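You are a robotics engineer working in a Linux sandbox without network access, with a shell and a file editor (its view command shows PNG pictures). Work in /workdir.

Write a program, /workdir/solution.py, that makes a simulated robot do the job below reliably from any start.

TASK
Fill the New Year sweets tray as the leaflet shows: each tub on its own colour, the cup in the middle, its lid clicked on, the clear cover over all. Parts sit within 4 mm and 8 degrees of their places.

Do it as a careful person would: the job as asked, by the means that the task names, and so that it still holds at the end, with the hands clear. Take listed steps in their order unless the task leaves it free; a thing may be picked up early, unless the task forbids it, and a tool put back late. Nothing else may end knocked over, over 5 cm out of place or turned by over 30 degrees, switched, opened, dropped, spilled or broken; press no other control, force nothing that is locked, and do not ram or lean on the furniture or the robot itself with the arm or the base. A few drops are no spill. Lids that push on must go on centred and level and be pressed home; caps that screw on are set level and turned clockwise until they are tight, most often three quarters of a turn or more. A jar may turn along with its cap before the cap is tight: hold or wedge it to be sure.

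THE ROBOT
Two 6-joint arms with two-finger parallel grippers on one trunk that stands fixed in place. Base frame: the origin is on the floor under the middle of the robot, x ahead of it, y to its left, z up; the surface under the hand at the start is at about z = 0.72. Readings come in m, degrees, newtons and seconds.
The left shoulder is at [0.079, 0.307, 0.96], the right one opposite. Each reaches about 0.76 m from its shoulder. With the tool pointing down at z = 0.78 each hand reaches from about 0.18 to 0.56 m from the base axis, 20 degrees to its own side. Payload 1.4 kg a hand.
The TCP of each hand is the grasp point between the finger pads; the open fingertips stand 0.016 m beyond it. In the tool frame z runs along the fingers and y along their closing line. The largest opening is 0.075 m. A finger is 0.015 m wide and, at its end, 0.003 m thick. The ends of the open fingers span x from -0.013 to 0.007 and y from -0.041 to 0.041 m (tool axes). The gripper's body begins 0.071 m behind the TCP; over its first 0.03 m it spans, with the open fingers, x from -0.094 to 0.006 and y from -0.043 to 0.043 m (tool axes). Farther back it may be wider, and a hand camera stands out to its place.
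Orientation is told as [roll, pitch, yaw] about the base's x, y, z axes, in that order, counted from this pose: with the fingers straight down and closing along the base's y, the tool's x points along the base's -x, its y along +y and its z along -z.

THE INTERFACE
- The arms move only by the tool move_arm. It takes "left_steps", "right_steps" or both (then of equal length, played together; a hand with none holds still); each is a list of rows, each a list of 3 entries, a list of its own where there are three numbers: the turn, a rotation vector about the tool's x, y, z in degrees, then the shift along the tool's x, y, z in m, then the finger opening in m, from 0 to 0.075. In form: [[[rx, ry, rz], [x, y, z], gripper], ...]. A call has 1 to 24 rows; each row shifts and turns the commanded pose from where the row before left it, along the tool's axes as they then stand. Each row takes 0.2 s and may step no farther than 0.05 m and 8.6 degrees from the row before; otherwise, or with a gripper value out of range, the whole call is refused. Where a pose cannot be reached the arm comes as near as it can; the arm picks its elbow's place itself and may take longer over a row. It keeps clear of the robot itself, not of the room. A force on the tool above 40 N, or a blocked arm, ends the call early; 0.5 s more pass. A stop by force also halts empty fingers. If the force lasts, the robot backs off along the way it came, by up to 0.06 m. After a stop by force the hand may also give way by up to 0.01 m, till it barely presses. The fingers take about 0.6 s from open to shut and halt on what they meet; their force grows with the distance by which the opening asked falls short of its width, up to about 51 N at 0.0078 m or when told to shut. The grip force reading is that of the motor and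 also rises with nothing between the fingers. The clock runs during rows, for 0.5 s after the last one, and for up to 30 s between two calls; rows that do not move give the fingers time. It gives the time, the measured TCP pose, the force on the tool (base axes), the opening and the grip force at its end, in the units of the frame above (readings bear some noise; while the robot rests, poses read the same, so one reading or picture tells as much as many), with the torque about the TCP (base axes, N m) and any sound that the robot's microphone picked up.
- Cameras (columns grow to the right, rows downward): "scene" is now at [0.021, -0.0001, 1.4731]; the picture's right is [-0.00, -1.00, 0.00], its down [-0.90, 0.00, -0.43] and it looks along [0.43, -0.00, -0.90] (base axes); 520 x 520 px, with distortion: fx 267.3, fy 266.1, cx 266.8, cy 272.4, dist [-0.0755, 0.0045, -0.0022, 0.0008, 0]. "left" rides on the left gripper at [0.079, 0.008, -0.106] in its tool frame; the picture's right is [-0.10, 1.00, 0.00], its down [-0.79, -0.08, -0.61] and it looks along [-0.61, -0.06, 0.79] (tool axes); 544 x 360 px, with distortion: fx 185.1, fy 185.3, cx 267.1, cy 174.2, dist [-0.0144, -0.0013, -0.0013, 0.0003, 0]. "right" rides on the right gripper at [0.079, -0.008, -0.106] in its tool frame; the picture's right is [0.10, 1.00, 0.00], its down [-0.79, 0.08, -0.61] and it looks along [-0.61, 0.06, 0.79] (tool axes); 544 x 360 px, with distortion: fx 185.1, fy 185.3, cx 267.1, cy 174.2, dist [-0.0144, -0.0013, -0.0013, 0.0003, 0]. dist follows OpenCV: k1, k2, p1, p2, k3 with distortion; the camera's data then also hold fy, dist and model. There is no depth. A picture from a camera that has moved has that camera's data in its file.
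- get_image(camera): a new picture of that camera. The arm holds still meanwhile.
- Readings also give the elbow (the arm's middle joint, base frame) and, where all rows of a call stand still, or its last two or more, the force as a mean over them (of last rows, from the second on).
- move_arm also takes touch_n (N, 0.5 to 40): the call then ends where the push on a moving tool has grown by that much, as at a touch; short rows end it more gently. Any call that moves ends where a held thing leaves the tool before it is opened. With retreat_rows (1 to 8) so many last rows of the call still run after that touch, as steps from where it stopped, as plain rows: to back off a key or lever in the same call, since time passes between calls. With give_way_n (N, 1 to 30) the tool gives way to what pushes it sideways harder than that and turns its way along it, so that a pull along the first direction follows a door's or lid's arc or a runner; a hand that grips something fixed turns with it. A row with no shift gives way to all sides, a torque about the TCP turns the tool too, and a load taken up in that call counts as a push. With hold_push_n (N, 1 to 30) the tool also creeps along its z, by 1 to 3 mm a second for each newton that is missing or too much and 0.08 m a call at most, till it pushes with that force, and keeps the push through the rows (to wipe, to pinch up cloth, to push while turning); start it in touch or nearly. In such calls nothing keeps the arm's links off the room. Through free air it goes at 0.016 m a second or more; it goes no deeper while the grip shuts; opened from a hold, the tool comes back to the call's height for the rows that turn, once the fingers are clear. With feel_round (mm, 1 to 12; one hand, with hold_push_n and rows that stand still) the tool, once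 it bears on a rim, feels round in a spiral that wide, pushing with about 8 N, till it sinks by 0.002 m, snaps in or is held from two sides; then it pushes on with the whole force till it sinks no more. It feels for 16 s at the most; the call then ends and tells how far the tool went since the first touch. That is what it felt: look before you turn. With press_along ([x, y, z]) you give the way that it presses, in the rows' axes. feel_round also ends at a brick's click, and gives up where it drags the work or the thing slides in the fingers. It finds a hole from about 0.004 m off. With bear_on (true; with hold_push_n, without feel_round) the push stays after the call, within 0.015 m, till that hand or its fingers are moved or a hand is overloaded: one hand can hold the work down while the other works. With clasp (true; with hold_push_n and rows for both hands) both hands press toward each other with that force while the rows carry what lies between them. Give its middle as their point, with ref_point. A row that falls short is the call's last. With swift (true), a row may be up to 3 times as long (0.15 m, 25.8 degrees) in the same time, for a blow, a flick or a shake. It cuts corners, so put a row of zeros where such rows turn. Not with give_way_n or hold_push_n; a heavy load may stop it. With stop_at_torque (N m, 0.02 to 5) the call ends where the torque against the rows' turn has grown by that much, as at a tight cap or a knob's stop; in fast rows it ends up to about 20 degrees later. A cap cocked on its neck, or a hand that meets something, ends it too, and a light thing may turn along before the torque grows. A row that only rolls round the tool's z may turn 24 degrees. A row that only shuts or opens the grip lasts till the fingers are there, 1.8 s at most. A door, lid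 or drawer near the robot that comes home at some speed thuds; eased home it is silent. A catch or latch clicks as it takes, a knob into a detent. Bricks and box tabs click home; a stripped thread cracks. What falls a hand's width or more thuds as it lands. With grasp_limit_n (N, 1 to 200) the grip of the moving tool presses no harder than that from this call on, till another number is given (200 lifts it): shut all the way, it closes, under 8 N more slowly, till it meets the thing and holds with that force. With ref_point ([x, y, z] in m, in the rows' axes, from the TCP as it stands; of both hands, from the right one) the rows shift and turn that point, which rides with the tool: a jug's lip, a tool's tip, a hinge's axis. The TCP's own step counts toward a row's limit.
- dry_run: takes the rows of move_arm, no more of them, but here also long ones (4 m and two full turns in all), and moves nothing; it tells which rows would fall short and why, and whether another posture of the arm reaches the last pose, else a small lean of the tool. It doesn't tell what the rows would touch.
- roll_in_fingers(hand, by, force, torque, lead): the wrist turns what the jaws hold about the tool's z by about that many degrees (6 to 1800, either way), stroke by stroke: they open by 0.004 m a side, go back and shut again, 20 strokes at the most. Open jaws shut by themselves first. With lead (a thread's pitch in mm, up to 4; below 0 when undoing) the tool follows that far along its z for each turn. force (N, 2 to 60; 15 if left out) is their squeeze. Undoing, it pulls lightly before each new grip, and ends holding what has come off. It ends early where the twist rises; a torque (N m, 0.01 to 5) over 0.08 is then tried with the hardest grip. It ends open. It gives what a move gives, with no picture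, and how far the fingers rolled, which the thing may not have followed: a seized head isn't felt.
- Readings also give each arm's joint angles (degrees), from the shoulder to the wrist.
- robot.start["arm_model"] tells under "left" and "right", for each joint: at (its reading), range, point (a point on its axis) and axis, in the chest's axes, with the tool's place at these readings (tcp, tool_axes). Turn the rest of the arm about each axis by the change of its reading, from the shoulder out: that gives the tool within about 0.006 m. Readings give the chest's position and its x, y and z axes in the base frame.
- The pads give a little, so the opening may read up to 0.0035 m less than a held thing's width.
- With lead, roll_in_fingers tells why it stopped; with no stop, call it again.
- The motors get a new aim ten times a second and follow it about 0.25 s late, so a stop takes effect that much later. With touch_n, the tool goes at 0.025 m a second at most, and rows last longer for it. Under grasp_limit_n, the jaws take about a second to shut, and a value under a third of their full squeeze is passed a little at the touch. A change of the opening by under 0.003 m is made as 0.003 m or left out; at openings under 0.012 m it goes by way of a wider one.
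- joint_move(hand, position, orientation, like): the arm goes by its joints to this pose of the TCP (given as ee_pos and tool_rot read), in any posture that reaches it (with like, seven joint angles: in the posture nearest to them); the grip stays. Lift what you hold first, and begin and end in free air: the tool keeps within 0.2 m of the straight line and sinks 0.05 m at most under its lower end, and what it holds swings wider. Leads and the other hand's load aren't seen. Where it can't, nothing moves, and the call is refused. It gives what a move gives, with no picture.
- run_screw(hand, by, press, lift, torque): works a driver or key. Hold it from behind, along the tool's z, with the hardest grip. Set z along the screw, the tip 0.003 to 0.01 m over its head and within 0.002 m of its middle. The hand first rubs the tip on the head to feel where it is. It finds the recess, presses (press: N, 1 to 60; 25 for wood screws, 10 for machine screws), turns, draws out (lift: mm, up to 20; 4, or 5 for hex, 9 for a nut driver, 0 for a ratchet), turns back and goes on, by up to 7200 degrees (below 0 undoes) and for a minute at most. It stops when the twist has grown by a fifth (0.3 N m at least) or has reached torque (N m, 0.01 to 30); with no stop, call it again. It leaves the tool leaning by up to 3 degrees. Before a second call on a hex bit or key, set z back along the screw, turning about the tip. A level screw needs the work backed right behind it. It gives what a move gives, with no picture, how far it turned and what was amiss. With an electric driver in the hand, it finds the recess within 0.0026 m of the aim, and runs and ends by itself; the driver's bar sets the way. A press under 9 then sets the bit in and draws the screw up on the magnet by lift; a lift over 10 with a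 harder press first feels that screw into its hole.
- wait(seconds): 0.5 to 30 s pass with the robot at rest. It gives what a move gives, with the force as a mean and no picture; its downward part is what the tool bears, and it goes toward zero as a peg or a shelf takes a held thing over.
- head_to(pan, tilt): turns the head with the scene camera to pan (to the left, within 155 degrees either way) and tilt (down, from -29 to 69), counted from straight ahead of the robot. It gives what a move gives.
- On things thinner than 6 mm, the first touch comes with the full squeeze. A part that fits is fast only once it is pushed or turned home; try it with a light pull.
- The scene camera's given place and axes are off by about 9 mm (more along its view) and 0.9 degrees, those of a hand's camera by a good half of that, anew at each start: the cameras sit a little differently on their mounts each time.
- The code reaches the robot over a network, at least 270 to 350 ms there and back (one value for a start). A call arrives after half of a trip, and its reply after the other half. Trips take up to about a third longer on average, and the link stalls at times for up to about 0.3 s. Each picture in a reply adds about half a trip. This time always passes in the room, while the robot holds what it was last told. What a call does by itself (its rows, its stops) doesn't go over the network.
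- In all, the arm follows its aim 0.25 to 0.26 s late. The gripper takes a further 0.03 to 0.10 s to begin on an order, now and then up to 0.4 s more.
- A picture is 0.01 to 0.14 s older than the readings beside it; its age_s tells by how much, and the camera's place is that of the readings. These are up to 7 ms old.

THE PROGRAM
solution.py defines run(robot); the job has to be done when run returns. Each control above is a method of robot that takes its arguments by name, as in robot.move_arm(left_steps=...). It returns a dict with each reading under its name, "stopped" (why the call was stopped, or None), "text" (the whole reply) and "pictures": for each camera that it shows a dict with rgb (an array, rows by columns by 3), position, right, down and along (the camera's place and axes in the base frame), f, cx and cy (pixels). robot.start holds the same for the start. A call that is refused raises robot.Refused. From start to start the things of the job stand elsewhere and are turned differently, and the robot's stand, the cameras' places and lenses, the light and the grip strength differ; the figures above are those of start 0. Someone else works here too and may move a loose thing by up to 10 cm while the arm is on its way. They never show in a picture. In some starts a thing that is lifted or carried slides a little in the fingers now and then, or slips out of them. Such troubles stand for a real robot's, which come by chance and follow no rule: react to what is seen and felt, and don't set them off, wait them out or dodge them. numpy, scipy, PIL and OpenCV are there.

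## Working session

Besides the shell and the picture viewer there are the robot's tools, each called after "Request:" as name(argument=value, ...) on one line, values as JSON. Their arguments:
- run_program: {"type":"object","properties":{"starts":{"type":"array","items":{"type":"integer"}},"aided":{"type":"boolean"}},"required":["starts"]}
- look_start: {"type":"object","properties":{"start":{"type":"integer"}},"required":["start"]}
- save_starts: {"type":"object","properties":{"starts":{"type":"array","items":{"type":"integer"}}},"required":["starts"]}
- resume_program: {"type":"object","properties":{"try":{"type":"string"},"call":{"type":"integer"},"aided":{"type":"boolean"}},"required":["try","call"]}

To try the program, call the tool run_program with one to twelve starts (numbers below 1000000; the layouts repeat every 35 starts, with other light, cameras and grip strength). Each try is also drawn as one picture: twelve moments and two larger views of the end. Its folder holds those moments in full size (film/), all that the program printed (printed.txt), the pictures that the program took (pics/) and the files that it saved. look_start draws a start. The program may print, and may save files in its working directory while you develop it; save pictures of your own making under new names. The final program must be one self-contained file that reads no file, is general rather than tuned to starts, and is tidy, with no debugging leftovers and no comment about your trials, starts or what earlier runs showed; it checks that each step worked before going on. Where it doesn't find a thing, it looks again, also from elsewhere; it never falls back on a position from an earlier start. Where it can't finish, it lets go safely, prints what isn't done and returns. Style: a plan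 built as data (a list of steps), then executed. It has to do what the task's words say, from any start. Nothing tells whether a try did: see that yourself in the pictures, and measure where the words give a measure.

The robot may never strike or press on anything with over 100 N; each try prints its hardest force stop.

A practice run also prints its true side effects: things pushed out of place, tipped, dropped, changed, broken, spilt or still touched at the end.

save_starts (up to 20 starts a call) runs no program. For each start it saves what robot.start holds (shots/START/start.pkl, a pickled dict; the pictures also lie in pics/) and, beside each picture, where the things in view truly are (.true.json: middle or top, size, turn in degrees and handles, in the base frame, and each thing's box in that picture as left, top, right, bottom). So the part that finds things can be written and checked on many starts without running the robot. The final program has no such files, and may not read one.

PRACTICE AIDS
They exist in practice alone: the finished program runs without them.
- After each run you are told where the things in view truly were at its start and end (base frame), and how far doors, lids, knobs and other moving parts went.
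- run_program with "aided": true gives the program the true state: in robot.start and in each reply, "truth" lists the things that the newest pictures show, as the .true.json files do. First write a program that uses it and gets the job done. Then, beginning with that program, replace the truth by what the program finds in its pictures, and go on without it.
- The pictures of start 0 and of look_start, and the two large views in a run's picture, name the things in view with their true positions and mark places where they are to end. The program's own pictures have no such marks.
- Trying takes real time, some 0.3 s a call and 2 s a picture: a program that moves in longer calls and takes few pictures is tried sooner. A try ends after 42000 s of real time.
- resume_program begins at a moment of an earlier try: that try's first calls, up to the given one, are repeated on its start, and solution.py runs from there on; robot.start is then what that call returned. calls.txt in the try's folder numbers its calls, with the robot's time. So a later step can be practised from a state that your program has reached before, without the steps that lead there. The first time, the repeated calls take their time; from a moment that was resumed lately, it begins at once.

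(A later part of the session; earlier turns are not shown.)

```bash
cd /workdir && cat src/f_planner.py
```

```text
# ---------------------------------------------------------------- planning

BLOCKED = 100.0
HOVER = 0.04
LEANS = span(-25, 50, 5)


@dataclass
class Move:
    """Take the thing, as it stands at start, with the tool at pick, and set it down."""
    name: str
    hand: str
    start: np.ndarray
    pick: np.ndarray
    grip: np.ndarray  # the tool in the frame of the held thing
    end: np.ndarray  # the thing as it is let go: in the frame of its seat, or of the base if it is put aside
    aside: bool
    cost: float


@cache
def grips(shape):
    """Tool poses in the thing's frame and their costs."""
    depth = min(shape.height - shape.hold, 0.012)
    flips = [0] if shape.is_round else [0, 180]
    poses = [standing(0, 0, shape.hold, flip) @ fingers_at(lean, depth) for flip in flips for lean in LEANS]
    return np.array(poses), np.tile(((LEANS - 8) / 22) ** 2, len(flips))


def spins(shape):
    """The turns that leave the thing looking the same."""
    return turn("z", span(0, 345, 15) if shape.is_round else [0.0])


def tipped(angles, height):
    """Tilts across the closing line about a point at that height."""
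    return shift(z=height) @ turn("y", angles) @ shift(z=-height)


def tool_costs(table, hand, tools, opening, skipped=()):
    """The cost of coming down to each of these tool poses from above."""
    costs = np.maximum(strain(hand, tools), strain(hand, shift(z=HOVER) @ tools))
    reachable = np.isfinite(costs)
    costs[reachable] += table.crowding(carried(tools[reachable], hand_points(opening)), skipped)
    return costs


def loose_opening(shape):
    """How far the fingers open to let the thing go."""
    return shape.width + (0.005 if shape is CUP else 0.009)


def free_stands(table, name):
    """Poses on the bare mat, well apart from each other and from everything else, to put a thing aside."""
    shape = SHAPES[name]
    places = lattice(span(0.26, 0.5, 0.02), span(-0.3, 0.36, 0.02), [TABLE])
    room = np.minimum(table.gaps(places[:, None] + 0.005 * UP, [name], 0.2), table.room[(0, *cell_index(places))])
    chosen = []
    while room.max() > shape.radius + 0.012 and len(chosen) < 10:
        chosen.append(places[(np.minimum(room, shape.radius + 0.05) - 0.05 * norm(places - [0.36, 0, TABLE], axis=1)
                              ).argmax()])
        room[norm(places - chosen[-1], axis=1) < 0.07] = 0
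    yaws = [0.0] if shape.is_round else span(0, 340, 20)
    return np.array([standing(*place, yaw) for place in chosen for yaw in yaws]).reshape(-1, 4, 4)


class Options:
    """One hand's ways to pick a thing up and to seat it, for each grip and each cant of the pick.

    A canted pick reaches farther, but the thing rights itself deeper between the fingers.
    """

    def __init__(self, table, arm, name, bungled):
        self.table, self.hand, self.name, self.shape = table, arm.hand, name, SHAPES[name]
        shape, (self.grips, self.comfort) = self.shape, grips(self.shape)
        cants = np.array([0.0] if shape.is_round else [0, -7, 7, -14, 14, -20, 20, -25, 25])
        self.held = shift(z=-shape.width / 2 * np.sin(np.radians(np.abs(cants))))[:, None] @ self.grips
        self.starts = table.poses[name] @ spins(shape)
        self.picks = self.starts[:, None, None] @ tipped(cants, shape.hold)[:, None] @ self.grips
        self.pick_costs = (tool_costs(table, arm.hand, self.picks, min(shape.width + 0.03, FULL_OPENING), [name])
                           + self.comfort + (cants[:, None] / 6) ** 2 + 0.01 * angle_between(self.picks, arm.pose)
                           + 2 * norm(self.starts[0, :3, 3] - arm.pose[:3, 3]))
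        for pose in bungled:
            self.pick_costs += 3 * (angle_between(self.picks, pose) < 25) * is_near(pose, self.starts[0], 0.05, 360)
        tilts = np.array([0.0] if shape.is_round else [0, -4, 4, -8, 8, -12, 12])
        raised = shift(z=shape.width / 2 * np.sin(np.radians(np.abs(tilts)))) @ tipped(tilts, 0.006)
        self.ends = spins(shape) @ raised
        tools = table.seat(name) @ self.ends[:, None, None] @ self.held
        self.seat_costs = tool_costs(table, arm.hand, tools, loose_opening(shape), [name]) + (
            np.abs(tilts[:, None, None]) / 1.2)

    def stand_costs(self, stands):
        """For each stand, turn of the thing and grip, the cost of the tool being there."""
        tools = stands[:, None, None] @ spins(self.shape)[:, None] @ self.grips
        return tool_costs(self.table, self.hand, tools, FULL_OPENING, [self.name])

    def best(self, ends, end_costs, aside):
        """The cheapest move to one of these ends, whose costs are given by end, cant and grip."""
        totals = self.pick_costs.min(0) + end_costs
        end, cant, grip = np.unravel_index(totals.argmin(), totals.shape)
        spin = self.pick_costs[:, cant, grip].argmin()
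        return Move(self.name, self.hand, self.starts[spin], self.picks[spin, cant, grip], self.held[cant, grip],
                    ends[end], aside, totals.min())


def cheapest(moves):
    return min(moves, key=lambda move: move.cost)


def moves_aside(table, options, name, away_from=None):
    """Each hand's best move to a free stand, from where the thing is easiest to seat."""
    stands = free_stands(table, name)
    if away_from is not None:
        stands = stands[norm(stands[:, :3, 3] - away_from[:3, 3], axis=1) > SHAPES[name].radius + 0.17]
    if not len(stands):
        return []
    there = [option.stand_costs(stands) for option in options]
    onward = np.min([(costs.min(1) + option.comfort + option.seat_costs[:, 0].min(0)).min(1)
                     for option, costs in zip(options, there)], 0)
    if away_from is not None:
        onward = np.minimum(onward, 10)
    ends = (stands[:, None] @ spins(SHAPES[name])).reshape(-1, 4, 4)
    return [option.best(ends, (costs + onward[:, None, None] + 7).reshape(len(ends), 1, -1), True)
            for option, costs in zip(options, there)]


def next_move(table, arms, name, bungled):
    """The move that brings the thing to its seat, or on its way, or clears a neighbour out of the way."""
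    options = [Options(table, arm, name, bungled) for arm in arms]
    move = cheapest([option.best(option.ends, option.seat_costs, False) for option in options])
    if move.cost > 10:
        move = cheapest([move] + moves_aside(table, options, name))
    here = table.poses[name]
    apart = {other: norm(pose[:3, 3] - here[:3, 3]) - SHAPES[other].radius for other, pose in table.poses.items()
             if other not in {name, "tray", *table.seated}}
    for other in sorted(apart, key=apart.get):
        if move.cost >= BLOCKED and apart[other] < 0.1:
            options = [Options(table, arm, other, bungled) for arm in arms]
            move = cheapest([move] + moves_aside(table, options, other, away_from=here))
    if move.cost >= BLOCKED:
        raise Trouble(f"no hand can bring the {name} to its place")
    return move


def way_out(table, move, tool):
    """The move that sets a held thing down on the handiest free stand."""
    ends = (free_stands(table, move.name)[:, None] @ spins(SHAPES[move.name])).reshape(-1, 4, 4)
    ends = np.concatenate([ends, move.start[None]])
    tools = ends @ move.grip
    costs = (tool_costs(table, move.hand, tools, FULL_OPENING, [move.name]) + 0.01 * angle_between(tools, tool)
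             + 5 * norm(tools[:, :3, 3] - tool[:3, 3], axis=1) + tilt_of(ends))
    return replace(move, end=ends[costs.argmin()], aside=True)


def press_pose(table, arms):
    """The arm and the pose in which its shut fingertips touch the middle of the lid."""
    top = shift(*table.poses["lid"][:3, 3]) @ shift(z=LID.height)
    tools = top @ spins(LID)[:, None] @ np.array([fingers_at(lean, 0.002) for lean in LEANS])
    costs = np.array([tool_costs(table, arm.hand, tools, 0.0, ["lid"]) + (LEANS / 15) ** 2
                      + 0.01 * angle_between(tools, arm.pose) + 2 * norm(top[:3, 3] - arm.pose[:3, 3])
                      for arm in arms])
    if costs.min() >= BLOCKED:
        raise Trouble("no hand reaches the lid")
    which, spin, lean = np.unravel_index(costs.argmin(), costs.shape)
    return arms[which], tools[spin, lean]


def attitude(hand, pose):
    """Roll, pitch and yaw of the tool, the yaw counted the way that the wrist has to turn."""
    yaw, pitch, roll = Rotation.from_matrix((pose @ DOWN)[:3, :3]).as_euler("ZYX", degrees=True)
    joints = joint_angles(hand, pose)[0]
    wound = joints[0] - joints[5]
    return np.array([roll, pitch, wound + wrapped(yaw - wound)])


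def routes(table, hand, start, end, points):
    """Ways across from above start to above end, the best first: low, straight and with room for these points."""
    first, last = attitude(hand, start), attitude(hand, end)
    count = int(max(norm(end[:3, 3] - start[:3, 3]) / 0.022, norm(last - first) / 6)) + 3
    share = np.linspace(0, 1, count)[:, None]
    roll, pitch, yaw = (first + share * (last - first)).T
    tools = turn("z", yaw) @ turn("y", pitch) @ turn("x", roll) @ DOWN
    inward = unit((shoulder(hand) - (start + end)[:3, 3] / 2) * [1, 1, 0])
    lowest, ways = min(start[2, 3], end[2, 3]), []
    for lift, bow in product((0, 0.012, 0.025, 0.04, 0.06, 0.09, 0.13), (-0.12, -0.07, -0.03, 0, 0.02, 0.05, 0.1)):
        a, b = (np.maximum(pose[:3, 3], [-1, -1, lowest + lift]) for pose in (start, end))
        way = shift(*(a + share * (b - a) + bow * np.sin(np.pi * share) * inward).T) @ tools
        costs = np.minimum(strain(hand, way), 60) / 2 + table.crowding(carried(way, points), margin=0.016)
        ways.append((costs.max() / 2 + costs.mean() + 20 * lift + 8 * abs(bow), way))
    return [way for _, way in sorted(ways, key=lambda entry: entry[0])]


def calibration_poses(table, hand, count=6):
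    """Reachable tool poses that look at the tray, as unlike each other as may be."""
    yaw, lean, cant, distance = lattice(span(-135, 135, 15), span(-15, 30, 15), (-20, 0, 20), (0.125, 0.18)).T
    tools = (shift(*table.poses["tray"][:3, 3]) @ turn("z", yaw) @ turn("y", -lean) @ turn("x", cant) @ DOWN
             @ shift(0.015, 0, -distance))
    costs = strain(hand, tools) + table.crowding(carried(tools, hand_points(FULL_OPENING)), margin=0.04)
    tools = tools[costs <= np.sort(costs)[4 * count] + 1]
    joints = joint_angles(hand, tools)[0] * [3, 2, 1, 2, 2, 1]
    chosen = [norm(joints - joints.mean(0), axis=1).argmin()]
    while len(chosen) < count:
        chosen.append(norm(joints[:, None] - joints[chosen], axis=2).min(1).argmax())
    return tools[[chosen[0], *sorted(chosen[1:], key=lambda index: joints[index, 5])]]
```

```bash
cd /workdir && cat src/g_job.py; cat devtail.py; cat build.py; cat lg.sh rp.sh
```

```text
# ---------------------------------------------------------------- the job

GATE = 0.015


class Job:
    """The steps of the plan, and the skills of which they are made."""

    def __init__(self, robot):
        self.robot = robot
        self.arms = {hand: Arm(robot, hand) for hand in SIDE}
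        self.table = Table()
        self.head_error = shift()
        self.is_calibrated = False
        self.held = None  # the move under way, from the grip to the release
        self.bungled = []  # tool poses at which a move that has failed began
        self.shunned = defaultdict(list)  # places at which a closer look has not shown the thing
        robot.head_to(pan=0, tilt=62)

    def is_done(self, action, name):
        has_clicked = any(arm.has_heard_snap for arm in self.arms.values())
        return {"calibrate": self.is_calibrated, "place": name in self.table.seated,
                "click": has_clicked and name in self.table.seated}[action]

    # getting about

    def travel(self, arm, pose):
        """Up if need be, across and down to the pose, with the other arm out of the way."""
        for other in self.arms.values():
            if other is not arm and pose is not arm.home:
                self.park(other)
        points = hand_points(max(arm.opening, 0))
        if self.held and self.held.hand == arm.hand:
            points = np.vstack([points, carried(inverse(self.held.grip), SHAPES[self.held.name].corners)])
        ways = routes(self.table, arm.hand, arm.pose, pose, points)
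        way = next(filter(arm.can_follow, ways[:10]), ways[0])
        arm.settle(way[0], 0.004)
        if not arm.follow(way[1:]) and not is_near(arm.pose, way[-1], 0.04, 20):
            raise Trouble(f"the {arm.hand} hand is stuck on its way")
        arm.settle(way[-1], 0.004)
        if arm.settle(pose, 0.002) > 0.02:
            raise Trouble(f"the {arm.hand} hand does not get where it should")

    def park(self, arm):
        if not is_near(arm.pose, arm.home, 0.05, 15):
            self.travel(arm, arm.home)

    # looking from the head

    def overview(self):
        view = View(self.robot.get_image(camera="scene")["pictures"]["scene"])
        view.pose = view.pose @ self.head_error
        return view

    def survey(self):
        """With the arms parked, check where everything is."""
        for arm in self.arms.values():
            self.park(arm)
        table, view = self.table, self.overview()
        self.track_tray(view)
        for name in list(THINGS)[1:] if self.is_calibrated else []:
            if name not in table.poses or not self.is_still_there(view, name):
                table.forget(name)
                pose = discover(view, name, table.blockers("tray"), self.shunned[name])
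                if pose is not None:
                    table.put(name, pose)
        table.map_clutter(view)

    def track_tray(self, view):
        table = self.table
        if "tray" in table.poses:
            tray, blockers = table.filled_tray(), table.blockers("tray", *table.seated)
            pose = search(view, tray, table.poses["tray"], 0.006, 0.002, blockers=blockers)
            if scores(view, tray, pose[None], blockers)[0] > 0.4:
                return
        pose = discover(view, "tray")
        table.put("tray", self.seek("tray") if pose is None else pose)
        table.read_spots(view)
        table.poses.update({name: table.seat(name) for name in THINGS if name in table.seated})

    def is_still_there(self, view, name):
        table, shape = self.table, SHAPES[name]
        if name in table.seated:
            face = carried(table.poses[name], shape.face)
            covered = "cover" in table.seated - {name} or not view.shows(face, table.blockers(name)).any()
            return covered or tint_errors(name, np.median(view.tints(face), 0)) < 1.5
        blockers = table.blockers(name, "tray")
        return merit(view, name, search(view, shape, table.poses[name], 0.01, 0.002, blockers=blockers), blockers) > 0.45

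    def seek(self, name):
        """Look for a thing that the head does not see, with the hands from several places."""
        for sideways, arm in product((0.08, 0.36), self.arms.values()):
            self.travel(arm, shift(0.3, sideways * SIDE[arm.hand], 0.92) @ DOWN)
            pose = discover(arm.look(), name, self.table.blockers(name, "tray"), self.shunned[name])
            if pose is not None:
                return pose
        self.shunned[name].clear()
        raise Trouble(f"the {name} is nowhere to be seen")

    # looking from a hand

    def measure(self, view, name, thorough=False):
        """Refine the pose of a thing that the view shows. Returns whether it has been found."""
        table, shape, guess = self.table, SHAPES[name], self.table.poses[name]
        on_tray = norm((guess - table.poses["tray"])[:2, 3]) < TRAY.radius + 0.02
        blockers = table.blockers(name, *["tray"] * int(on_tray))
        searches = [(0.012, 0.002, (-8, 0, 8)), (0.04, 0.005, span(0, 350, 10))]
        for reach, step, yaws in searches[:1 + thorough]:
            pose = search(view, shape, guess if on_tray else upright(guess, TABLE), reach, step,
                          [0] if shape.is_round else yaws, (0, 0.004, 0.008) if on_tray else [0], blockers)
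            pose, agreement = fit(view, shape, pose, ANYHOW if on_tray else UPRIGHT, blockers)
            if agreement > 0.55:
                table.put(name, pose)
                return True
        return False

    def measure_tray(self, view, blockers=()):
        table = self.table
        tray, blockers = table.filled_tray(), [*blockers, *table.blockers("tray", *table.seated)]
        pose = search(view, tray, upright(table.poses["tray"], TABLE), 0.012, 0.002, (-3, 0, 3), blockers=blockers)
        pose, agreement = fit(view, tray, pose, (0.005, 0.005, 0.002, 0.5, 0.5, 3), blockers)
        if agreement < 0.45:
            raise Trouble("the tray is not where it was")
        table.put("tray", pose)

    def measure_grip(self, view):
        """See how the thing sits between the pads: as it was gripped, unless it has plainly slid."""
        move, shape = self.held, SHAPES[self.held.name]
        width = self.arms[move.hand].opening if shape is TUB else shape.width
        squeezed = Assembly([(shape, np.diag([width / shape.width, 1, 1, 1]))])
        expected = view.tool @ inverse(move.grip)
        slides = (expected @ shift(z=shape.hold) @ turn("x", span(-15, 15, 5))[:, None]
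                  @ shift(*lattice([0], span(-0.01, 0.01, 0.002), span(-0.014, 0.006, 0.002) - shape.hold).T)
                  ).reshape(-1, 4, 4)
        kept = fit(view, squeezed, expected, HELD, reaches=(3, 2, 2))
        slid = fit(view, squeezed, slides[scores(view, squeezed, slides, slack=1).argmax()], SLID, reaches=(3, 2, 2))
        kept_score, slid_score = scores(view, squeezed, np.array([kept[0], slid[0]]))
        pose, agreement = slid if slid_score > kept_score + 0.12 else kept
        if agreement < 0.4:
            raise Trouble(f"the {move.name} does not sit well in the fingers")
        move.grip = inverse(pose) @ view.tool
        return pose

    # the steps

    def calibrate(self, name):
        """Find the errors of both arms and all cameras from views of the empty tray."""
        table, arms, rough = self.table, list(self.arms.values()), self.table.poses[name]
        for arm in arms:
            arm.sightings = []
        for arm in arms:
            views = []
            for tool in calibration_poses(table, arm.hand):
                self.travel(arm, tool)
                views.append(view := arm.look())
                reach, step = (0.024, 0.004) if arm.sightings else (0.06, 0.006)
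                pose = search(view, TRAY, table.poses[name], reach, step, (-5, 0, 5), (-2 * step, 0, 2 * step))
                pose, _ = fit(view, TRAY, pose, (0.01, 0.01, 0.01, 3, 3, 5), reaches=(8, 6, 4))
                pose, agreement = fit(view, TRAY, pose, (0.01, 0.01, 0.01, 3, 3, 5), reaches=(3, 2, 2))
                if agreement > 0.6:
                    arm.sightings.append((joint_angles(arm.hand, view.reading)[0], inverse(view.pose) @ pose))
                    table.poses[name], _ = solve_errors(arms, upright(rough, TABLE))
            if len(arm.sightings) < 4:
                raise Trouble(f"the {arm.hand} camera does not show the tray clearly")
            arm.find_fingers(views)
            table.poses[name], worst = solve_errors(arms, upright(rough, TABLE))
            if worst > 8:
                raise Trouble("the tray has moved during the calibration")
            self.park(arm)
        view = self.overview()
        seen = search(view, TRAY, table.poses[name], 0.048, 0.004, (-2, 2))
        seen, agreement = fit(view, TRAY, seen, (0.01, 0.01, 0.012, 0.7, 0.7, 1.5))
        if agreement < 0.5:
            raise Trouble("the head does not show the tray clearly")
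        self.head_error = self.head_error @ inverse(view.pose) @ table.poses[name] @ inverse(seen) @ view.pose
        self.is_calibrated = True

    def place(self, name):
        """Make the next move that brings the thing to its seat."""
        if name not in self.table.poses:
            self.table.put(name, self.seek(name))
        move = self.aim(name)
        self.pick_up(move)
        self.set_down()
        self.check(move)
        self.bungled.pop()

    def aim(self, name):
        """Hover over the thing to be moved and look, until the look confirms the plan."""
        table, arms = self.table, self.arms.values()
        move = next_move(table, arms, name, self.bungled)
        for _ in range(4):
            arm, planned = self.arms[move.hand], move
            if arm.order < FULL_OPENING:
                arm.grip(FULL_OPENING)
            self.bungled.append(move.pick)
            self.travel(arm, shift(z=HOVER) @ move.pick)
            self.bungled.pop()
            view = arm.look()
            if not self.measure(view, move.name, thorough=True):
                self.shunned[move.name].append(table.poses.pop(move.name)[:3, 3])
                raise Trouble(f"the {move.name} is not where it was seen")
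            for other in table.poses.keys() - table.seated - {"tray", move.name}:
                if view.shows(carried(table.poses[other], SHAPES[other].face)).all() and is_near(
                        table.poses[other], move.pick, 0.16, 360):
                    self.measure(view, other)
            move = next_move(table, arms, name, self.bungled)
            if (move.name, move.hand) == (planned.name, planned.hand) and is_near(move.pick, planned.pick, 0.015, 25):
                break
        else:
            raise Trouble(f"the {name} is seen in a new place at each look")
        return move

    def pick_up(self, move):
        arm, shape = self.arms[move.hand], SHAPES[move.name]
        self.bungled.append(move.pick)
        arm.settle(shift(z=HOVER) @ move.pick, 0.002)
        arm.settle(shift(z=shape.height - shape.hold + 0.008) @ move.pick, 0.001)
        if arm.sink(move.pick) > 0.004:
            raise Trouble(f"the fingers do not get down beside the {move.name}")
        arm.settle(move.pick, 0.001, passes=2)
        arm.grip(0, shape.force)
        if abs(arm.opening - shape.width + 0.002) > 0.005:
            arm.grip(FULL_OPENING)
            raise Trouble(f"the grip has missed the {move.name}")
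        self.table.forget(move.name)
        if shape is LID:
            for each in self.arms.values():
                each.has_heard_snap = False
        grip = move.grip @ inverse(move.pick) @ arm.pose
        self.held = replace(move, grip=shift(move.grip[0, 3] - grip[0, 3]) @ grip)  # the pads have centred it
        arm.rise(0.025)

    def set_down(self):
        """Carry the held thing over its end, line it up by eye, lower it and let it go."""
        table, move = self.table, self.held
        arm, shape = self.arms[move.hand], SHAPES[move.name]

        def goal():
            return move.end if move.aside else table.seat(move.name) @ move.end

        highest = max(table.poses[name][2, 3] + SHAPES[name].height for name in ["tray", *table.seated])
        height = 0.03 if move.aside else max(0.03, highest + 0.012 - goal()[2, 3])
        self.travel(arm, shift(z=height) @ goal() @ move.grip)
        for sway in SWAYS:
            view = arm.look()
            seen = self.measure_grip(view)
            if not move.aside:
                self.measure_tray(view, solids_of([(shape, seen)]))
            target = goal() @ shift(*sway) @ move.grip
            if not move.aside and tool_costs(table, arm.hand, target[None], shape.width)[0] >= 10 * BLOCKED:
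                raise Trouble(f"the {move.name} cannot be seated as it sits in the fingers")
            arm.settle(shift(z=height) @ target, 0.001)
            arm.settle(shift(z=GATE + 0.005) @ target, 0.001, passes=2)
            arm.settle(shift(z=GATE) @ target, 0.0005, passes=8)
            if arm.sink(target) < (0.015 if move.aside else 0.007):
                break
            height = GATE + 0.01
            arm.settle(shift(z=height) @ target)
        else:
            raise Trouble(f"the {move.name} does not go down into its place")
        self.release(arm, goal() if move.aside else table.seat(move.name))

    def release(self, arm, pose):
        name, shape = self.held.name, SHAPES[self.held.name]
        arm.grip(loose_opening(shape))
        self.table.put(name, pose)
        self.held = None
        arm.rise(HOVER)
        arm.grip(FULL_OPENING)

    def check(self, move):
        """Look at the thing that has been let go, and note it as seated if it is."""
        table, name, view = self.table, move.name, self.arms[move.hand].look()
        if not move.aside:
            self.measure_tray(view)
        if not self.measure(view, name):
            raise Trouble(f"the {name} is not where it was set down")
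        if not move.aside:
            off = inverse(table.seat(name)) @ table.poses[name]
            height, tilt = (0.008, 8) if name == "lid" else (0.003, 4)
            if norm(off[:2, 3]) > 0.0035 or off[2, 3] > height or tilt_of(off) > tilt or (
                    name in TUBS and abs(yaw_of(off)) > 6):
                raise Trouble(f"the {name} does not sit right")
            table.seated.add(name)

    def click(self, name):
        """Press the lid home with the shut fingertips."""
        table = self.table
        arm, tool = press_pose(table, list(self.arms.values()))
        arm.grip(0)
        self.travel(arm, shift(z=0.02) @ tool)
        arm.settle(shift(z=0.006) @ tool, 0.001)
        for _ in range(14):
            arm.follow([shift(z=arm.pose[2, 3] - tool[2, 3] - 0.006) @ tool])
            if arm.has_heard_snap:
                break
        arm.settle(shift(z=HOVER) @ tool, passes=6)
        arm.grip(FULL_OPENING)
        view = arm.look()
        self.measure_tray(view)
        if not self.measure(view, name) or not arm.has_heard_snap:
            raise Trouble("the lid has not clicked on")

    def let_go(self):
        """After trouble: put down what is still held, and lift the hands clear."""
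        if self.held:
            arm, shape = self.arms[self.held.hand], SHAPES[self.held.name]
            if arm.opening > shape.width / 2:
                arm.rise(0.03)
                self.held = way_out(self.table, self.held, arm.pose)
                self.set_down()
            self.held = None
        for arm in self.arms.values():
            if arm.pose[2, 3] < TABLE + 0.07:
                arm.rise(HOVER)
            if arm.order < FULL_OPENING:
                arm.grip(FULL_OPENING)


SWAYS = 0.001 * np.array([(0.3, 0), (1.0, 0), (0.3, 1.2), (0.3, -1.2), (-1.0, 0)])

PLAN = [("calibrate", "tray"),
        *[("place", tub) for tub in TUBS],
        ("place", "cup"),
        ("place", "lid"),
        ("click", "lid"),
        ("place", "cover")]
PATIENCE = 12


def run(robot):
    job, attempts, step = Job(robot), Counter(), PLAN[0]
    while step and attempts[step] < PATIENCE:
        try:
            job.let_go()
            job.survey()
            step = next((step for step in PLAN if not job.is_done(*step)), None)
            if step:
                getattr(job, step[0])(step[1])
        except (Trouble, robot.Refused) as trouble:
            print(f"{' '.join(step)}: {trouble}")
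        attempts[step] += 1
    for step in PLAN:
        if not job.is_done(*step):
            print("not done:", *step)


# ================================================================ DEV TAIL
import pickle as _pk, time as _tm, traceback as _tb, sys as _sys
_NAMES={'pumpkin seed tub':'green tub','coconut ribbon tub':'pink tub','candied kumquat tub':'orange tub','lotus seed tub':'white tub','candied tamarind tub':'brown tub','candied ginger tub':'yellow tub','melon seed cup':'cup','gold cup lid':'lid','clear tray cover':'cover','lacquer sweets tray':'tray'}
_LOG=[]; _TXT=[]; _TRUE={}; _J=[]
def _say(*a): _TXT.append(f'[{len(_LOG)}] '+' '.join(str(x) for x in a))
def _mm(v): return np.round(np.array(v)*1e3,1).tolist()
def _p6(d): return np.round(d*[1e3,1e3,1e3,1,1,1],1).tolist()
class _Rec:
    def __init__(s,r): s._r=r; s.start=r.start; s.Refused=r.Refused
    def __getattr__(s,n):
        def f(**k):
            r=getattr(s._r,n)(**k); _LOG.append((n,k,dict(r)))
            for t in r.get('truth') or []:
                if t['name'] in _NAMES and n=='get_image': _TRUE[_NAMES[t['name']]]=t
            x={a:b for a,b in r.items() if 'out of reach' in a or 'short' in a or a=='heard' or (a=='stopped' and b)}
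            if x: _say('   !!',str(x)[:300])
            return r
        return f
def _vs(name,pose):
    t=_TRUE.get(name)
    if not t: return f'at {_mm(pose[:3,3])} yaw {yaw_of(pose):.0f} tilt {tilt_of(pose):.1f}'
    c=carried(pose,np.array([[0,0,SHAPES[name].height/2]]))[0]
    y=wrapped(yaw_of(pose)-t['yaw']-90*(name=='tray')) if name in TUBS+['tray'] else 0
    return f"err {_mm(c-t['centre'])} yaw {y:.1f} tilt {tilt_of(pose):.1f}/{t.get('tilt')} true {t['centre']} {t['yaw']}"
def _wrap(owner,name,after):
    get=(lambda:globals()[name]) if owner is None else (lambda:getattr(owner,name)); f=get()
    def g(*a,**k):
        r=f(*a,**k); after(r,*a,**k); return r
    if owner is None: globals()[name]=g
    else: setattr(owner,name,g)
_AG=[0]; _SC=[0]
_wrap(None,'scores',lambda r,*a,**k:len(r)==2 and _SC.__setitem__(0,r.round(2).tolist()))
_wrap(None,'fit',lambda r,*a,**k:_AG.__setitem__(0,round(r[1],2)))
def _desc(m): return f"{m.name}{'*' if m.aside else ''} {m.hand} lean {np.degrees(np.arctan2(-m.grip[2,0],-m.grip[2,2])):.0f} cant {np.degrees(np.arcsin(m.pick[2,1])):.0f} tilt {tilt_of(m.end):.0f} cost {m.cost:.1f} pick {_mm(m.pick[:3,3])} q {joint_angles(m.hand,m.pick)[0].round().tolist()}"
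_wrap(None,'next_move',lambda r,*a:_say('plan',_desc(r)))
_wrap(None,'discover',lambda r,v,n,*a:_say(' discover',n,None if r is None else _vs(n,r)))
_wrap(None,'solve_errors',lambda r,arms,t:_say(' cal ag',_AG[0],'worst',round(r[1],1),_vs('tray',r[0])))
_wrap(Job,'calibrate',lambda r,j,n:[_say('errors',a.hand,a.errors[:6].round(2).tolist(),_p6(a.errors[6:])) for a in j.arms.values()]+[_say('head',_p6(difference(j.head_error,shift())),j.table.directions)])
_wrap(Job,'measure',lambda r,j,v,n,**k:_say(' measure',n,r,_AG[0],_vs(n,j.table.poses[n]),'off '+str(_p6(difference(inverse(j.table.seat(n))@j.table.poses[n],shift()))) if (n!='lid' or 'cup' in j.table.poses) and is_near(j.table.seat(n),j.table.poses[n],0.03,360) else ''))
_wrap(Job,'measure_tray',lambda r,j,*a:_say(' tray',_AG[0],_vs('tray',j.table.poses['tray'])))
def _mg(f):
    def g(j,v):
        g0=j.held.grip; r=f(j,v); _say(' grip',_SC[0],_vs(j.held.name,r),'slid',_p6(difference(g0@inverse(j.held.grip),shift()))); return r
    return g
Job.measure_grip=_mg(Job.measure_grip)
def _st(f):
    def g(a,pose,tolerance=0.003,passes=4):
        n=len(_LOG); r=f(a,pose,tolerance,passes)
        if tolerance<0.0015 or r>0.008: _say('   settle',tolerance,len(_LOG)-n,_p6(difference(a.pose,pose)))
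        return r
    return g
Arm.settle=_st(Arm.settle)
_wrap(Arm,'sink',lambda r,a,p,**k:_say('   sink',_p6(difference(a.pose,p)),a.reply[a.hand+'_contact_force']))
_wrap(Arm,'grip',lambda r,a,o,*f:o==0 and _say('   shut',a.opening,a.reply[a.hand+'_grip_force']))
_wrap(Job,'survey',lambda r,j:(_J.append(j),_say('== survey t',_LOG[-1][2].get('t'),'cpu',round(_tm.process_time()),'seated',len(j.table.seated),'missing',[n for n in THINGS if n not in j.table.poses])))
_print=print
def print(*a): _say('PRINT',*a); _print(*[str(x)[:160] for x in a])
_run=run
def run(robot):
    try: _run(_Rec(robot))
    except Exception: _say(_tb.format_exc()); _print(_tb.format_exc()[-700:])
    finally:
        if type(robot).__name__=='Replay': _print('\n'.join(_TXT[-robot.replay:]))
        else:
            open('log.txt','w').write('\n'.join(_TXT)+'\n'); _pk.dump((dict(robot.start),_LOG),open('log.pkl','wb'))
import glob,sys
s=''.join(open(f).read() for f in sorted(glob.glob('/workdir/src/*.py')))
if 'dev' in sys.argv: s+=open('/workdir/devtail.py').read()
open('/workdir/solution.py','w').write(s); compile(s,'solution.py','exec'); print(len(s.split('\n')),'lines')
#!/bin/bash
# lg.sh RUN FROM TO : compact log between call numbers
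awk -v a=${2:-0} -v b=${3:-99999} '{n=substr($1,2)+0; if(substr($0,1,1)=="["&&n>=a&&n<=b) print}' runs/${1/./_start}/log.txt | grep -v 'cal ag\|every row\|settle 0.001' | sed "s/ true \[.*\] [-0-9.]* / /; s/ true \[.*//; s/pick \[.*//; s/, /,/g; s/hand out of reach,approached as far as the arm can/OOR/" | cut -c1-${W:-140}
#!/bin/bash
cd /workdir; printf '%s\n' "$@" | sed 's/\./_start/' | OMP_NUM_THREADS=1 xargs -P2 -n1 timeout 550 python rep.py
```

```bash
cd /workdir; ls; ls tries 2>/dev/null | head -50
```

```text
__pycache__
ba.py
build.py
cal1.py
cal2.pkl
cal2.py
cal3.py
cal4.py
cal5.py
cams1.pkl
dev.py
devtail.py
ed.py
exp007.py
exp012.py
exp013.py
explib.py
feas.py
hit.pkl
kin.py
lg.sh
mont.py
mt1.pkl
pics
rep.py
rp.sh
runs
scene_truth.pkl
shots
solution.py
src
start0
summ.py
t1.py
t10.py
t11.py
t12.py
t13.py
t14.py
t15.py
t16.py
t17.py
t18.py
t19.py
t2.py
t20.py
t21.py
t22.py
t23.py
t24.py
t3.py
t4.py
t5.py
t6.py
t7.py
t8.py
t9.py
v
vis0.py
```

```bash
cd /workdir && cat dev.py rep.py t14.py t15.py t23.py t24.py t12.py ed.py; ls runs
```

```text
import glob, json, pickle
for f in sorted(glob.glob('/workdir/src/*.py')): exec(compile(open(f).read(),f,'exec'))
from PIL import Image
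NAMES={'pumpkin seed tub':'green tub','coconut ribbon tub':'pink tub','candied kumquat tub':'orange tub','lotus seed tub':'white tub','candied tamarind tub':'brown tub','candied ginger tub':'yellow tub','melon seed cup':'cup','gold cup lid':'lid','clear tray cover':'cover','lacquer sweets tray':'tray'}
def shape_of(n): return {'cup':CUP,'lid':LID,'cover':COVER,'tray':TRAY}.get(n,TUB)
def true_poses(things):
    return {NAMES[t['name']]:standing(t['centre'][0],t['centre'][1],t['centre'][2]-shape_of(NAMES[t['name']]).height/2,t['yaw']+(90 if 'lacq' in t['name'] else 0)) for t in things if t['name'] in NAMES}
def overlay(view,items,k=3,blockers=(),crop=None):
    im=cv2.resize(view.picture['rgb'],None,fx=k,fy=k,interpolation=cv2.INTER_CUBIC); al=[]
    for shape,pose in items:
        for e in shape.edges(carried(inverse(pose),view.eye[None])[0]):
            P=carried(pose,e.points); s=view.shows(P,blockers)
            for u,ok in zip(view.pixels(P),s):
                if np.abs(u).max()<2000: cv2.circle(im,tuple(int(a) for a in np.round((u+.5)*k-.5)),1,(0,255,255) if ok else (255,0,255),-1); al.append(u)
    if crop:
        c=(np.clip(np.min(al,0),0,None)+np.clip(np.max(al,0),None,im.shape[1::-1]))/2*k; im=np.array(Image.fromarray(im).crop((int(c[0])-crop,int(c[1])-crop,int(c[0])+crop,int(c[1])+crop)))
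    return im
def sheet(ims,cols,out='/workdir/v/a.png'):
    h=max(i.shape[0] for i in ims);w=max(i.shape[1] for i in ims); W=np.zeros((h*((len(ims)+cols-1)//cols),w*cols,3),np.uint8)
    for k,i in enumerate(ims): W[k//cols*h:k//cols*h+i.shape[0],k%cols*w:k%cols*w+i.shape[1]]=i
    Image.fromarray(W).save(out)
np.set_printoptions(suppress=True,linewidth=200)
"""replay a run with its own solution.py; collects the state at each hand-camera measurement"""
import pickle,sys,runpy,copy,io,contextlib
import numpy as np
class Stop(BaseException): pass
class Refused(Exception): pass
class Replay:
    Refused=Refused; replay=1
    def __init__(s,run,n): s.start,s.log=pickle.load(open(f'/workdir/runs/{run}/log.pkl','rb')); s.i=0; s.n=min(n,len(s.log))
    def __getattr__(s,name):
        def f(**k):
            if s.i>=s.n: raise Stop
            n,kk,r=s.log[s.i]; s.i+=1; assert n==name,(s.i,n,name); return r
        return f
def states(run,n=10**9):
    G={}; exec(compile(open(f'/workdir/runs/{run}/solution.py').read(),'sol','exec'),G); R=Replay(run,n); out=[]
    for m in ('measure','measure_tray','measure_grip'):
        def w(f,m):
            def g(j,v,*a,**k):
                e=dict(i=R.i,kind=m,arg=a[0] if m=='measure' else None,pic=v.picture,pose=v.pose,tool=v.tool,blockers=v.blockers,poses=dict(j.table.poses),seated=set(j.table.seated),dirs=j.table.directions,held=j.held and (j.held.name,j.held.grip),truth=R.log[R.i-1][2].get('truth'))
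                out.append(e)
                try: return f(j,v,*a,**k)
                finally: e['after']=dict(j.table.poses); e['grip']=j.held and j.held.grip; e['ag']=G['_AG'][0]
            return g
        setattr(G['Job'],m,w(getattr(G['Job'],m),m))
    with contextlib.redirect_stdout(io.StringIO()):
        try: G['run'](R)
        except Stop: pass
    return out,G
if __name__=='__main__':
    for run in sys.argv[1:]: pickle.dump(states(run)[0],open(f'/workdir/runs/{run}/states.pkl','wb'))
from dev import *
import sys,functools
@functools.cache
def states(run): return pickle.load(open('runs/'+run.replace('.','_start')+'/states.pkl','rb'))
def vw(e):
    v=View(e['pic']); v.pose=e['pose']; v.tool=e['tool']; v.blockers=e['blockers']; return v
def show(e,k=2,tag=''):
    v=vw(e)
    if e['kind']=='measure_grip': it=[(SHAPES[e['held'][0]],e['tool']@inverse(e['grip']))]
    elif e['kind']=='measure': it=[(SHAPES[e['arg']],e['after'][e['arg']])]
    else:
        T=Table(); T.poses=e['after']; T.seated=e['seated']; it=[(T.filled_tray(),T.poses['tray'])]
    im=overlay(v,it,k,crop=190); cv2.putText(im,f"{tag} {e['i']} {e['kind'][7:]} {e['arg'] or ''} {e['ag']}",(3,14),0,.5,(255,255,0)); return im
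if __name__=='__main__':
    ims=[]
    for a in sys.argv[1:]:
        run,i,*w=a.split(':'); E=[e for e in states(run) if e['i']==int(i) and (e['kind']=='measure_tray')==(w==['t'])]
        ims.append(show(E[0],1.5 if E[0]['arg']=='cover' else 2.5,run[4:]))
    sheet(ims,4)
from t14 import *
import glob
S=pickle.load(open(glob.glob(f'runs/{sys.argv[1]}*/states.pkl')[0],'rb')); ims=[]
for e in S:
    if e['kind']=='measure_grip' and e['i'] in [int(a) for a in sys.argv[2:]]:
        v=vw(e); sh=SHAPES[e['held'][0]]; 
        if sh is TUB: sh=Assembly([(sh,np.diag([.963,1,1,1]))])
        ims.append(np.vstack([overlay(v,[(sh,e['tool']@inverse(g))],3 if sh is not COVER else 1.2,crop=160) for g in (e['held'][1],e['grip'])]))
sheet(ims,min(len(ims),5))
import glob,re,sys
for d in sorted(glob.glob(f'runs/{sys.argv[1]}_*')):
    L=open(d+'/log.txt').read().split('\n'); plan=shut=grip=sink=None; n=0
    for i,l in enumerate(L):
        if ' plan ' in l: plan=re.search(r'plan (\w+).*?(\*?) (l|r)\w+ lean (-?\d+) cant (-?\d+) tilt (\d+)',l).groups(); grip=shut=None; n=0
        if ' shut ' in l and plan and not shut: shut=l.split()[2]
        if '  grip ' in l: grip=re.search(r'grip (\[.*?\]).*tilt (\S+).*slid (.*)',l).groups(); n+=1
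        if ' sink ' in l: sink=l.split()[4]
        if grip and (' measure ' in l or 'PRINT' in l):
            m=re.search(r'(True|False) (\S+) err .*true \[.*, (\S+)\] \S+ ?(off .*)?',l); bad='sit right' in L[i+1]
            if len(sys.argv)<3 or eval(sys.argv[2]): print(d[14:],l.split()[0],plan[0][:3]+plan[1],plan[2]+plan[3],'c'+plan[4],'t'+plan[5],shut,*grip,f'x{n}',sink,*([g for g in m.groups() if g and g!='True'] if m else ['-']),'BAD'*bad)
            grip=None
import pickle,sys,glob,numpy as np
for a in sys.argv[1:]:
  for d in sorted(glob.glob('runs/'+(a.replace('.','_start') if '.' in a else a+'_*'))):
    st,log=pickle.load(open(d+'/log.pkl','rb')); last={}; o=[]
    for i,(n,k,r) in enumerate(log):
        if n!='get_image': continue
        T=r.get('truth') or []; names=[t['name'] for t in T]
        for t in T:
            nm=t['name']
            if names.count(nm)>1 or 'glass' in nm or (('tub' in nm or 'melon' in nm or 'gold cup' in nm or 'cover' in nm)): continue
            if nm in last:
                j,c=last[nm]; dd=np.linalg.norm(np.array(t['centre'])-c)
                if dd>.0035: o.append(f"{nm.split()[0]}[{j+1}-{i+1}]{dd*1e3:.0f}")
            last[nm]=(i,np.array(t['centre']))
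    if o: print(d[5:],*o)
from dev import *
from kin import truth
from multiprocessing import Pool
import time,sys,types
DIR={'green tub':30,'yellow tub':90,'brown tub':150,'white tub':-150,'orange tub':-90,'pink tub':-30}
def desc(m):
    g=m.grip; lean=np.degrees(np.arctan2(-g[2,0],-g[2,2])); c=np.degrees(np.arcsin(m.pick[2,1]))
    return f"{m.name[:2]}{'*' if m.aside else ''}:{m.hand[0]}{lean:.0f}{f'c{c:.0f}' if abs(c)>1 else ''}{f't{tilt_of(m.end):.0f}' if tilt_of(m.end)>1 else ''}({m.cost:.0f})"
def one(s):
    T=Table(); tr=truth(s); T.poses=true_poses(tr.values() if isinstance(tr,dict) else tr); T.directions=DIR
    T.room[:]=np.minimum(T.poses['tray'][0,3]+0.14-CELLS[...,0],1); T.room[-1]=1
    arms=[types.SimpleNamespace(hand=h,pose=standing(0.17,0.47*SIDE[h],0.93,50*SIDE[h])@DOWN) for h in SIDE]; o=[]; t0=time.time()
    for n in TUBS+['cup','lid','cover']:
        for k in range(4):
            try: m=next_move(T,arms,n,[])
            except Trouble as e: o.append('FAIL '+n); break
            o.append(desc(m)); T.poses[m.name]=m.end if m.aside else T.seat(n)
            if not m.aside: break
        T.poses[n]=T.seat(n); T.seated.add(n)
    return f'{s} '+' '.join(o)+f' {time.time()-t0:.0f}s'
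for l in Pool(2).map(one,[int(a) for a in sys.argv[1:]] or range(35)): print(l)
def sub(f,a,b,n=1):
    import glob
    f=glob.glob(f'/workdir/src/{f}*')[0] if len(f)==1 else f
    s=open(f).read(); assert s.count(a)>=1,(f,a); open(f,'w').write(s.replace(a,b,n))
002_start1
004_start0
005_start1
006_start1
007_start1
008_start1
009_start1
010_start1
011_start1
012_start1
013_start1
014_start0
014_start13
014_start16
014_start2
014_start23
014_start3
014_start4
014_start5
014_start6
014_start7
014_start8
014_start9
```

View /workdir/start0/pics/000_scene.png

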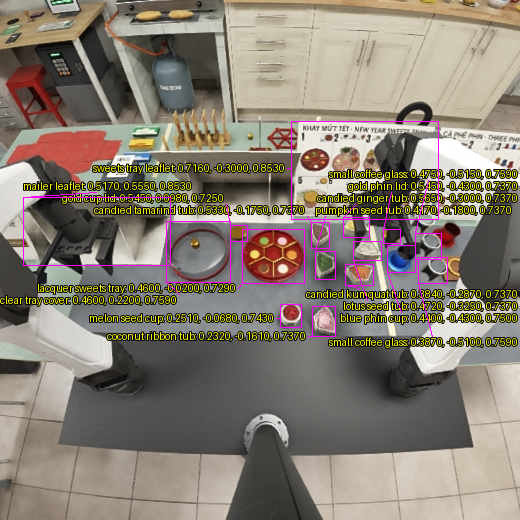

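```bash
cd /workdir && OMP_NUM_THREADS=1 timeout 550 python t12.py
```

```text
0 gr:l35c-7(10) pi*:r-10(11) pi:r40(5) or:r10(2) wh:r10(1) br:r30(3) ye:r25c-7(15) cu:r25(5) li:l20(10) co:l15(1) 2s
1 gr*:r5(11) gr:l35(6) pi*:l-10(11) pi:r40(4) or:l30c7(8) wh:r5(2) br:r20(3) ye:r40c-7(18) cu:l25(4) li:l35(7) co:l5(1) 2s
2 gr:l35(6) pi:l5t8(10) or*:r-10(9) or:l15(2) wh*:r5(8) wh:l10(3) br*:r35c-7(13) br:l10(3) ye*:r15c14(15) ye:l10(3) cu:l25(4) li:l-15(12) co:l5(1) 3s
3 gr:l35(6) pi:l30t4(7) or:r20(3) wh:r20(2) br:l35c14(16) ye:l10(3) cu:l-10(4) li:l-10(2) co:l5(1) 1s
4 gr*:r-10(12) gr:l35(6) pi:l-10(2) or*:r-5(9) or:l10(2) wh:r30(4) br:r30(3) ye*:r50c-7(21) ye:l10(3) cu:l25(4) li:l25(8) co:l5(1) 2s
5 gr*:r10(13) gr:l35(6) pi:r35(4) or*:r10(9) or:r10(3) wh:r10(2) br:r25c14(18) ye:r20c-14(16) cu:r25(4) li:l35(12) co:l30(3) 2s
6 gr*:r5(12) gr:l35(6) pi:r40(5) or*:r10(8) or:r10(3) wh:r10(2) br:r5c7(16) ye:r20(8) cu:r15(4) li:l20(10) co:l15(1) 2s
7 gr*:r-15c7(22) gr:l35(6) pi:r40(5) or:r10(2) wh:r10(1) br:r10(3) ye:r35c7(9) cu:l25(4) li:l15(10) co:l5(1) 1s
8 gr*:r0(24) gr:l40t12(19) pi:r40(4) or*:r5(8) or:r20(3) wh:r10c7(4) br:r15c-7(7) ye:r30c-7(11) cu:r25(4) co*:l20(9) li:l50(8) co:r25(2) 2s
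9 gr*:r-10(12) gr:l35(6) pi:r40(4) or*:r5(8) or:r10(3) wh:r10(1) br:r5c14(19) ye*:r30c14(20) ye:r20(1) cu:r25(4) co*:l5(8) li:l50(7) co:r15(2) 2s
10 gr*:r-5(12) gr:l35(6) pi*:r0(11) pi:r40(5) or:r25(2) wh:r-5t4(6) br:r30c14(12) ye*:r-25c7(23) ye:l10(2) cu:l20(4) li:l5(1) co:l5(1) 2s
11 gr*:r30c-7(22) gr:l35(6) pi*:l0(12) pi:r40(5) or:r10(2) wh:r10(2) br:r10(2) ye*:r45(12) ye:l10(2) cu:l30(5) li:l15(10) co:l5(1) 2s
12 gr:l0(11) pi:l-10(2) or*:r-10(9) or:l10(2) wh:r30(3) br:l35c7(8) ye*:r50c-7(15) ye:l10(2) cu:l25(4) li:l35(7) co:l5(1) 2s
13 gr*:r10c-7(24) gr:l40t8(15) pi*:r5(11) pi:r40(5) or:r20(2) wh:r10(1) br*:r10(8) br:r15(1) ye*:r40c14(23) ye:l35(4) cu:r25(4) li:r25(3) co:l40(4) 2s
14 gr:r5t8(11) pi*:r-10(11) pi:r40(4) or:r10(1) wh:l10(2) br:r0c-7(7) ye*:r10(8) ye:l10(3) cu:l25(4) li:l20(10) co:l15(1) 2s
15 gr:l35(6) pi:l40(5) or:r25(3) wh*:r25c-7(11) wh:l10(2) br:l35c14(22) ye*:l10(9) ye:l10(1) cu:l20(4) li:l5(1) co:l5(1) 2s
16 gr*:r-15c7(14) gr:l35(5) pi*:r10(21) pi:r50t4(14) or:r45(5) wh*:r5(8) wh:l10(3) br*:r35c-25(36) br:l10(3) ye*:r0c25(31) ye:l15(3) cu:l25(4) li:l25(17) co:l20(2) 3s
17 gr:l35(5) pi:l-10(2) or:r25(3) wh:r30(4) br:l35(4) ye*:r10c7(21) ye:l10(3) cu:l25(4) li:l10(9) co:l5(1) 1s
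18 gr*:r15(12) gr:l35(6) pi*:r0(11) pi:r40(5) or:r20(3) wh:r5(3) br:r25(2) ye:r50c-7(12) cu:l20(5) li:l20(2) co:l20(1) 2s
19 gr*:r10(12) gr:l35(6) pi*:l-10c-14(18) pi:r40(4) or:r15(1) wh:r5(2) br*:r30c-7(21) br:l10(3) ye:r40c-7(17) cu:l25(4) li:l10(9) co:l5(1) 2s
20 gr:l35c7(8) pi:r40c-7(11) or*:r10(9) or:l25(4) wh:r20t4(7) br*:r25c-14(18) br:l10(3) ye*:r-25c7(18) ye:l10(2) cu:l25(4) li:l25(7) co:l15(1) 2s
21 gr:r30t4(7) pi:r35(5) or*:r-10(9) or:r10(2) wh:r10(1) br:r15c7(12) ye:r10c-7(16) cu:r10(4) li:r-5(2) co:l25(2) 2s
22 gr*:r5(12) gr:l35(7) pi:r40(4) or*:l10(9) or:l20(3) wh:l40(5) br*:r15c20(25) br:l10(2) ye*:r5c14(19) ye:l10(3) cu:l25(4) li:l25(8) co:l15(1) 2s
23 gr*:r5(11) gr:l35(6) pi:r25(6) or:r10(1) wh:r10(2) br:r25(2) ye:r20c-14(21) cu:r25(5) co*:l5(8) li:l50(7) co:r15(2) 2s
24 gr*:r-5c-7(13) gr:l35(6) pi:l-5t4(6) or:r15(2) wh:r5(2) br:r45(6) ye:r45c-7(15) cu:l25(4) li:l5(1) co:l5(1) 1s
25 gr*:r10(11) gr:l40(5) pi*:l-5(11) pi:r40(4) or:r10(1) wh:r10(2) br:r35c7(14) ye:r30c-7(15) cu:r20(4) li:l25(3) co:l15(1) 2s
26 gr:l35(5) pi:r40(5) or:r15(3) wh:r5(2) br:r20(3) ye:r40c-7(16) cu:l20(4) li:l10(9) co:l5(1) 1s
27 gr:l35c7(10) pi*:r10(11) pi:r40(3) or*:r5(9) or:l20(3) wh:r40(8) br*:r-5c-14(22) br:l15(3) ye:l15(3) cu:l20(4) li:l25(10) co:l15(1) 2s
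28 gr*:r0c7(13) gr:l35(4) pi*:r10(12) pi:r40(4) or:r20(1) wh:r10(2) br:l10(2) ye*:r20c14(21) ye:l10(3) cu:r25(4) li:l20(2) co:l20(1) 2s
29 gr*:r10(11) gr:l35(4) pi:r35(5) or:r10(1) wh:r10(1) br:r10c7(13) ye:r30c-7(18) cu:r25(4) li:l25(2) co:l25(2) 1s
30 gr*:r-10(12) gr:l35(5) pi:r40(4) or*:r-15(9) or:r10(3) wh:r10(1) br:r40(4) ye:r30(3) cu:l25(4) li:l15(6) co:l15(1) 1s
31 gr*:l0(12) gr:l35(5) pi:r40(6) or:l15(4) wh:r10(2) br:r20c7(14) ye:r40(6) cu:l25(5) li:l10(9) co:l5(1) 1s
32 gr*:r10(12) gr:l35(5) pi:l30t4(8) or:l10(3) wh:r10(2) br:r20(2) ye*:r-25c7(19) ye:l10(2) cu:l-10(5) li:l10(9) co:l5(1) 2s
33 gr:l35(6) pi:l-5t4(9) or:r35(4) wh*:r10(9) wh:l10(3) br*:r25c-14(22) br:l10(3) ye*:r35c14(20) ye:l10(2) cu:l25(4) li:l20(5) co:l5(1) 2s
34 gr:r-5t4(7) pi*:r0(11) pi:r40(4) or*:r-10c-14(16) or:r10(2) wh:r10(1) br:r5c7(13) ye:r25c-7(14) cu:r20(4) li:l25(8) co:l25(2) 2s
```

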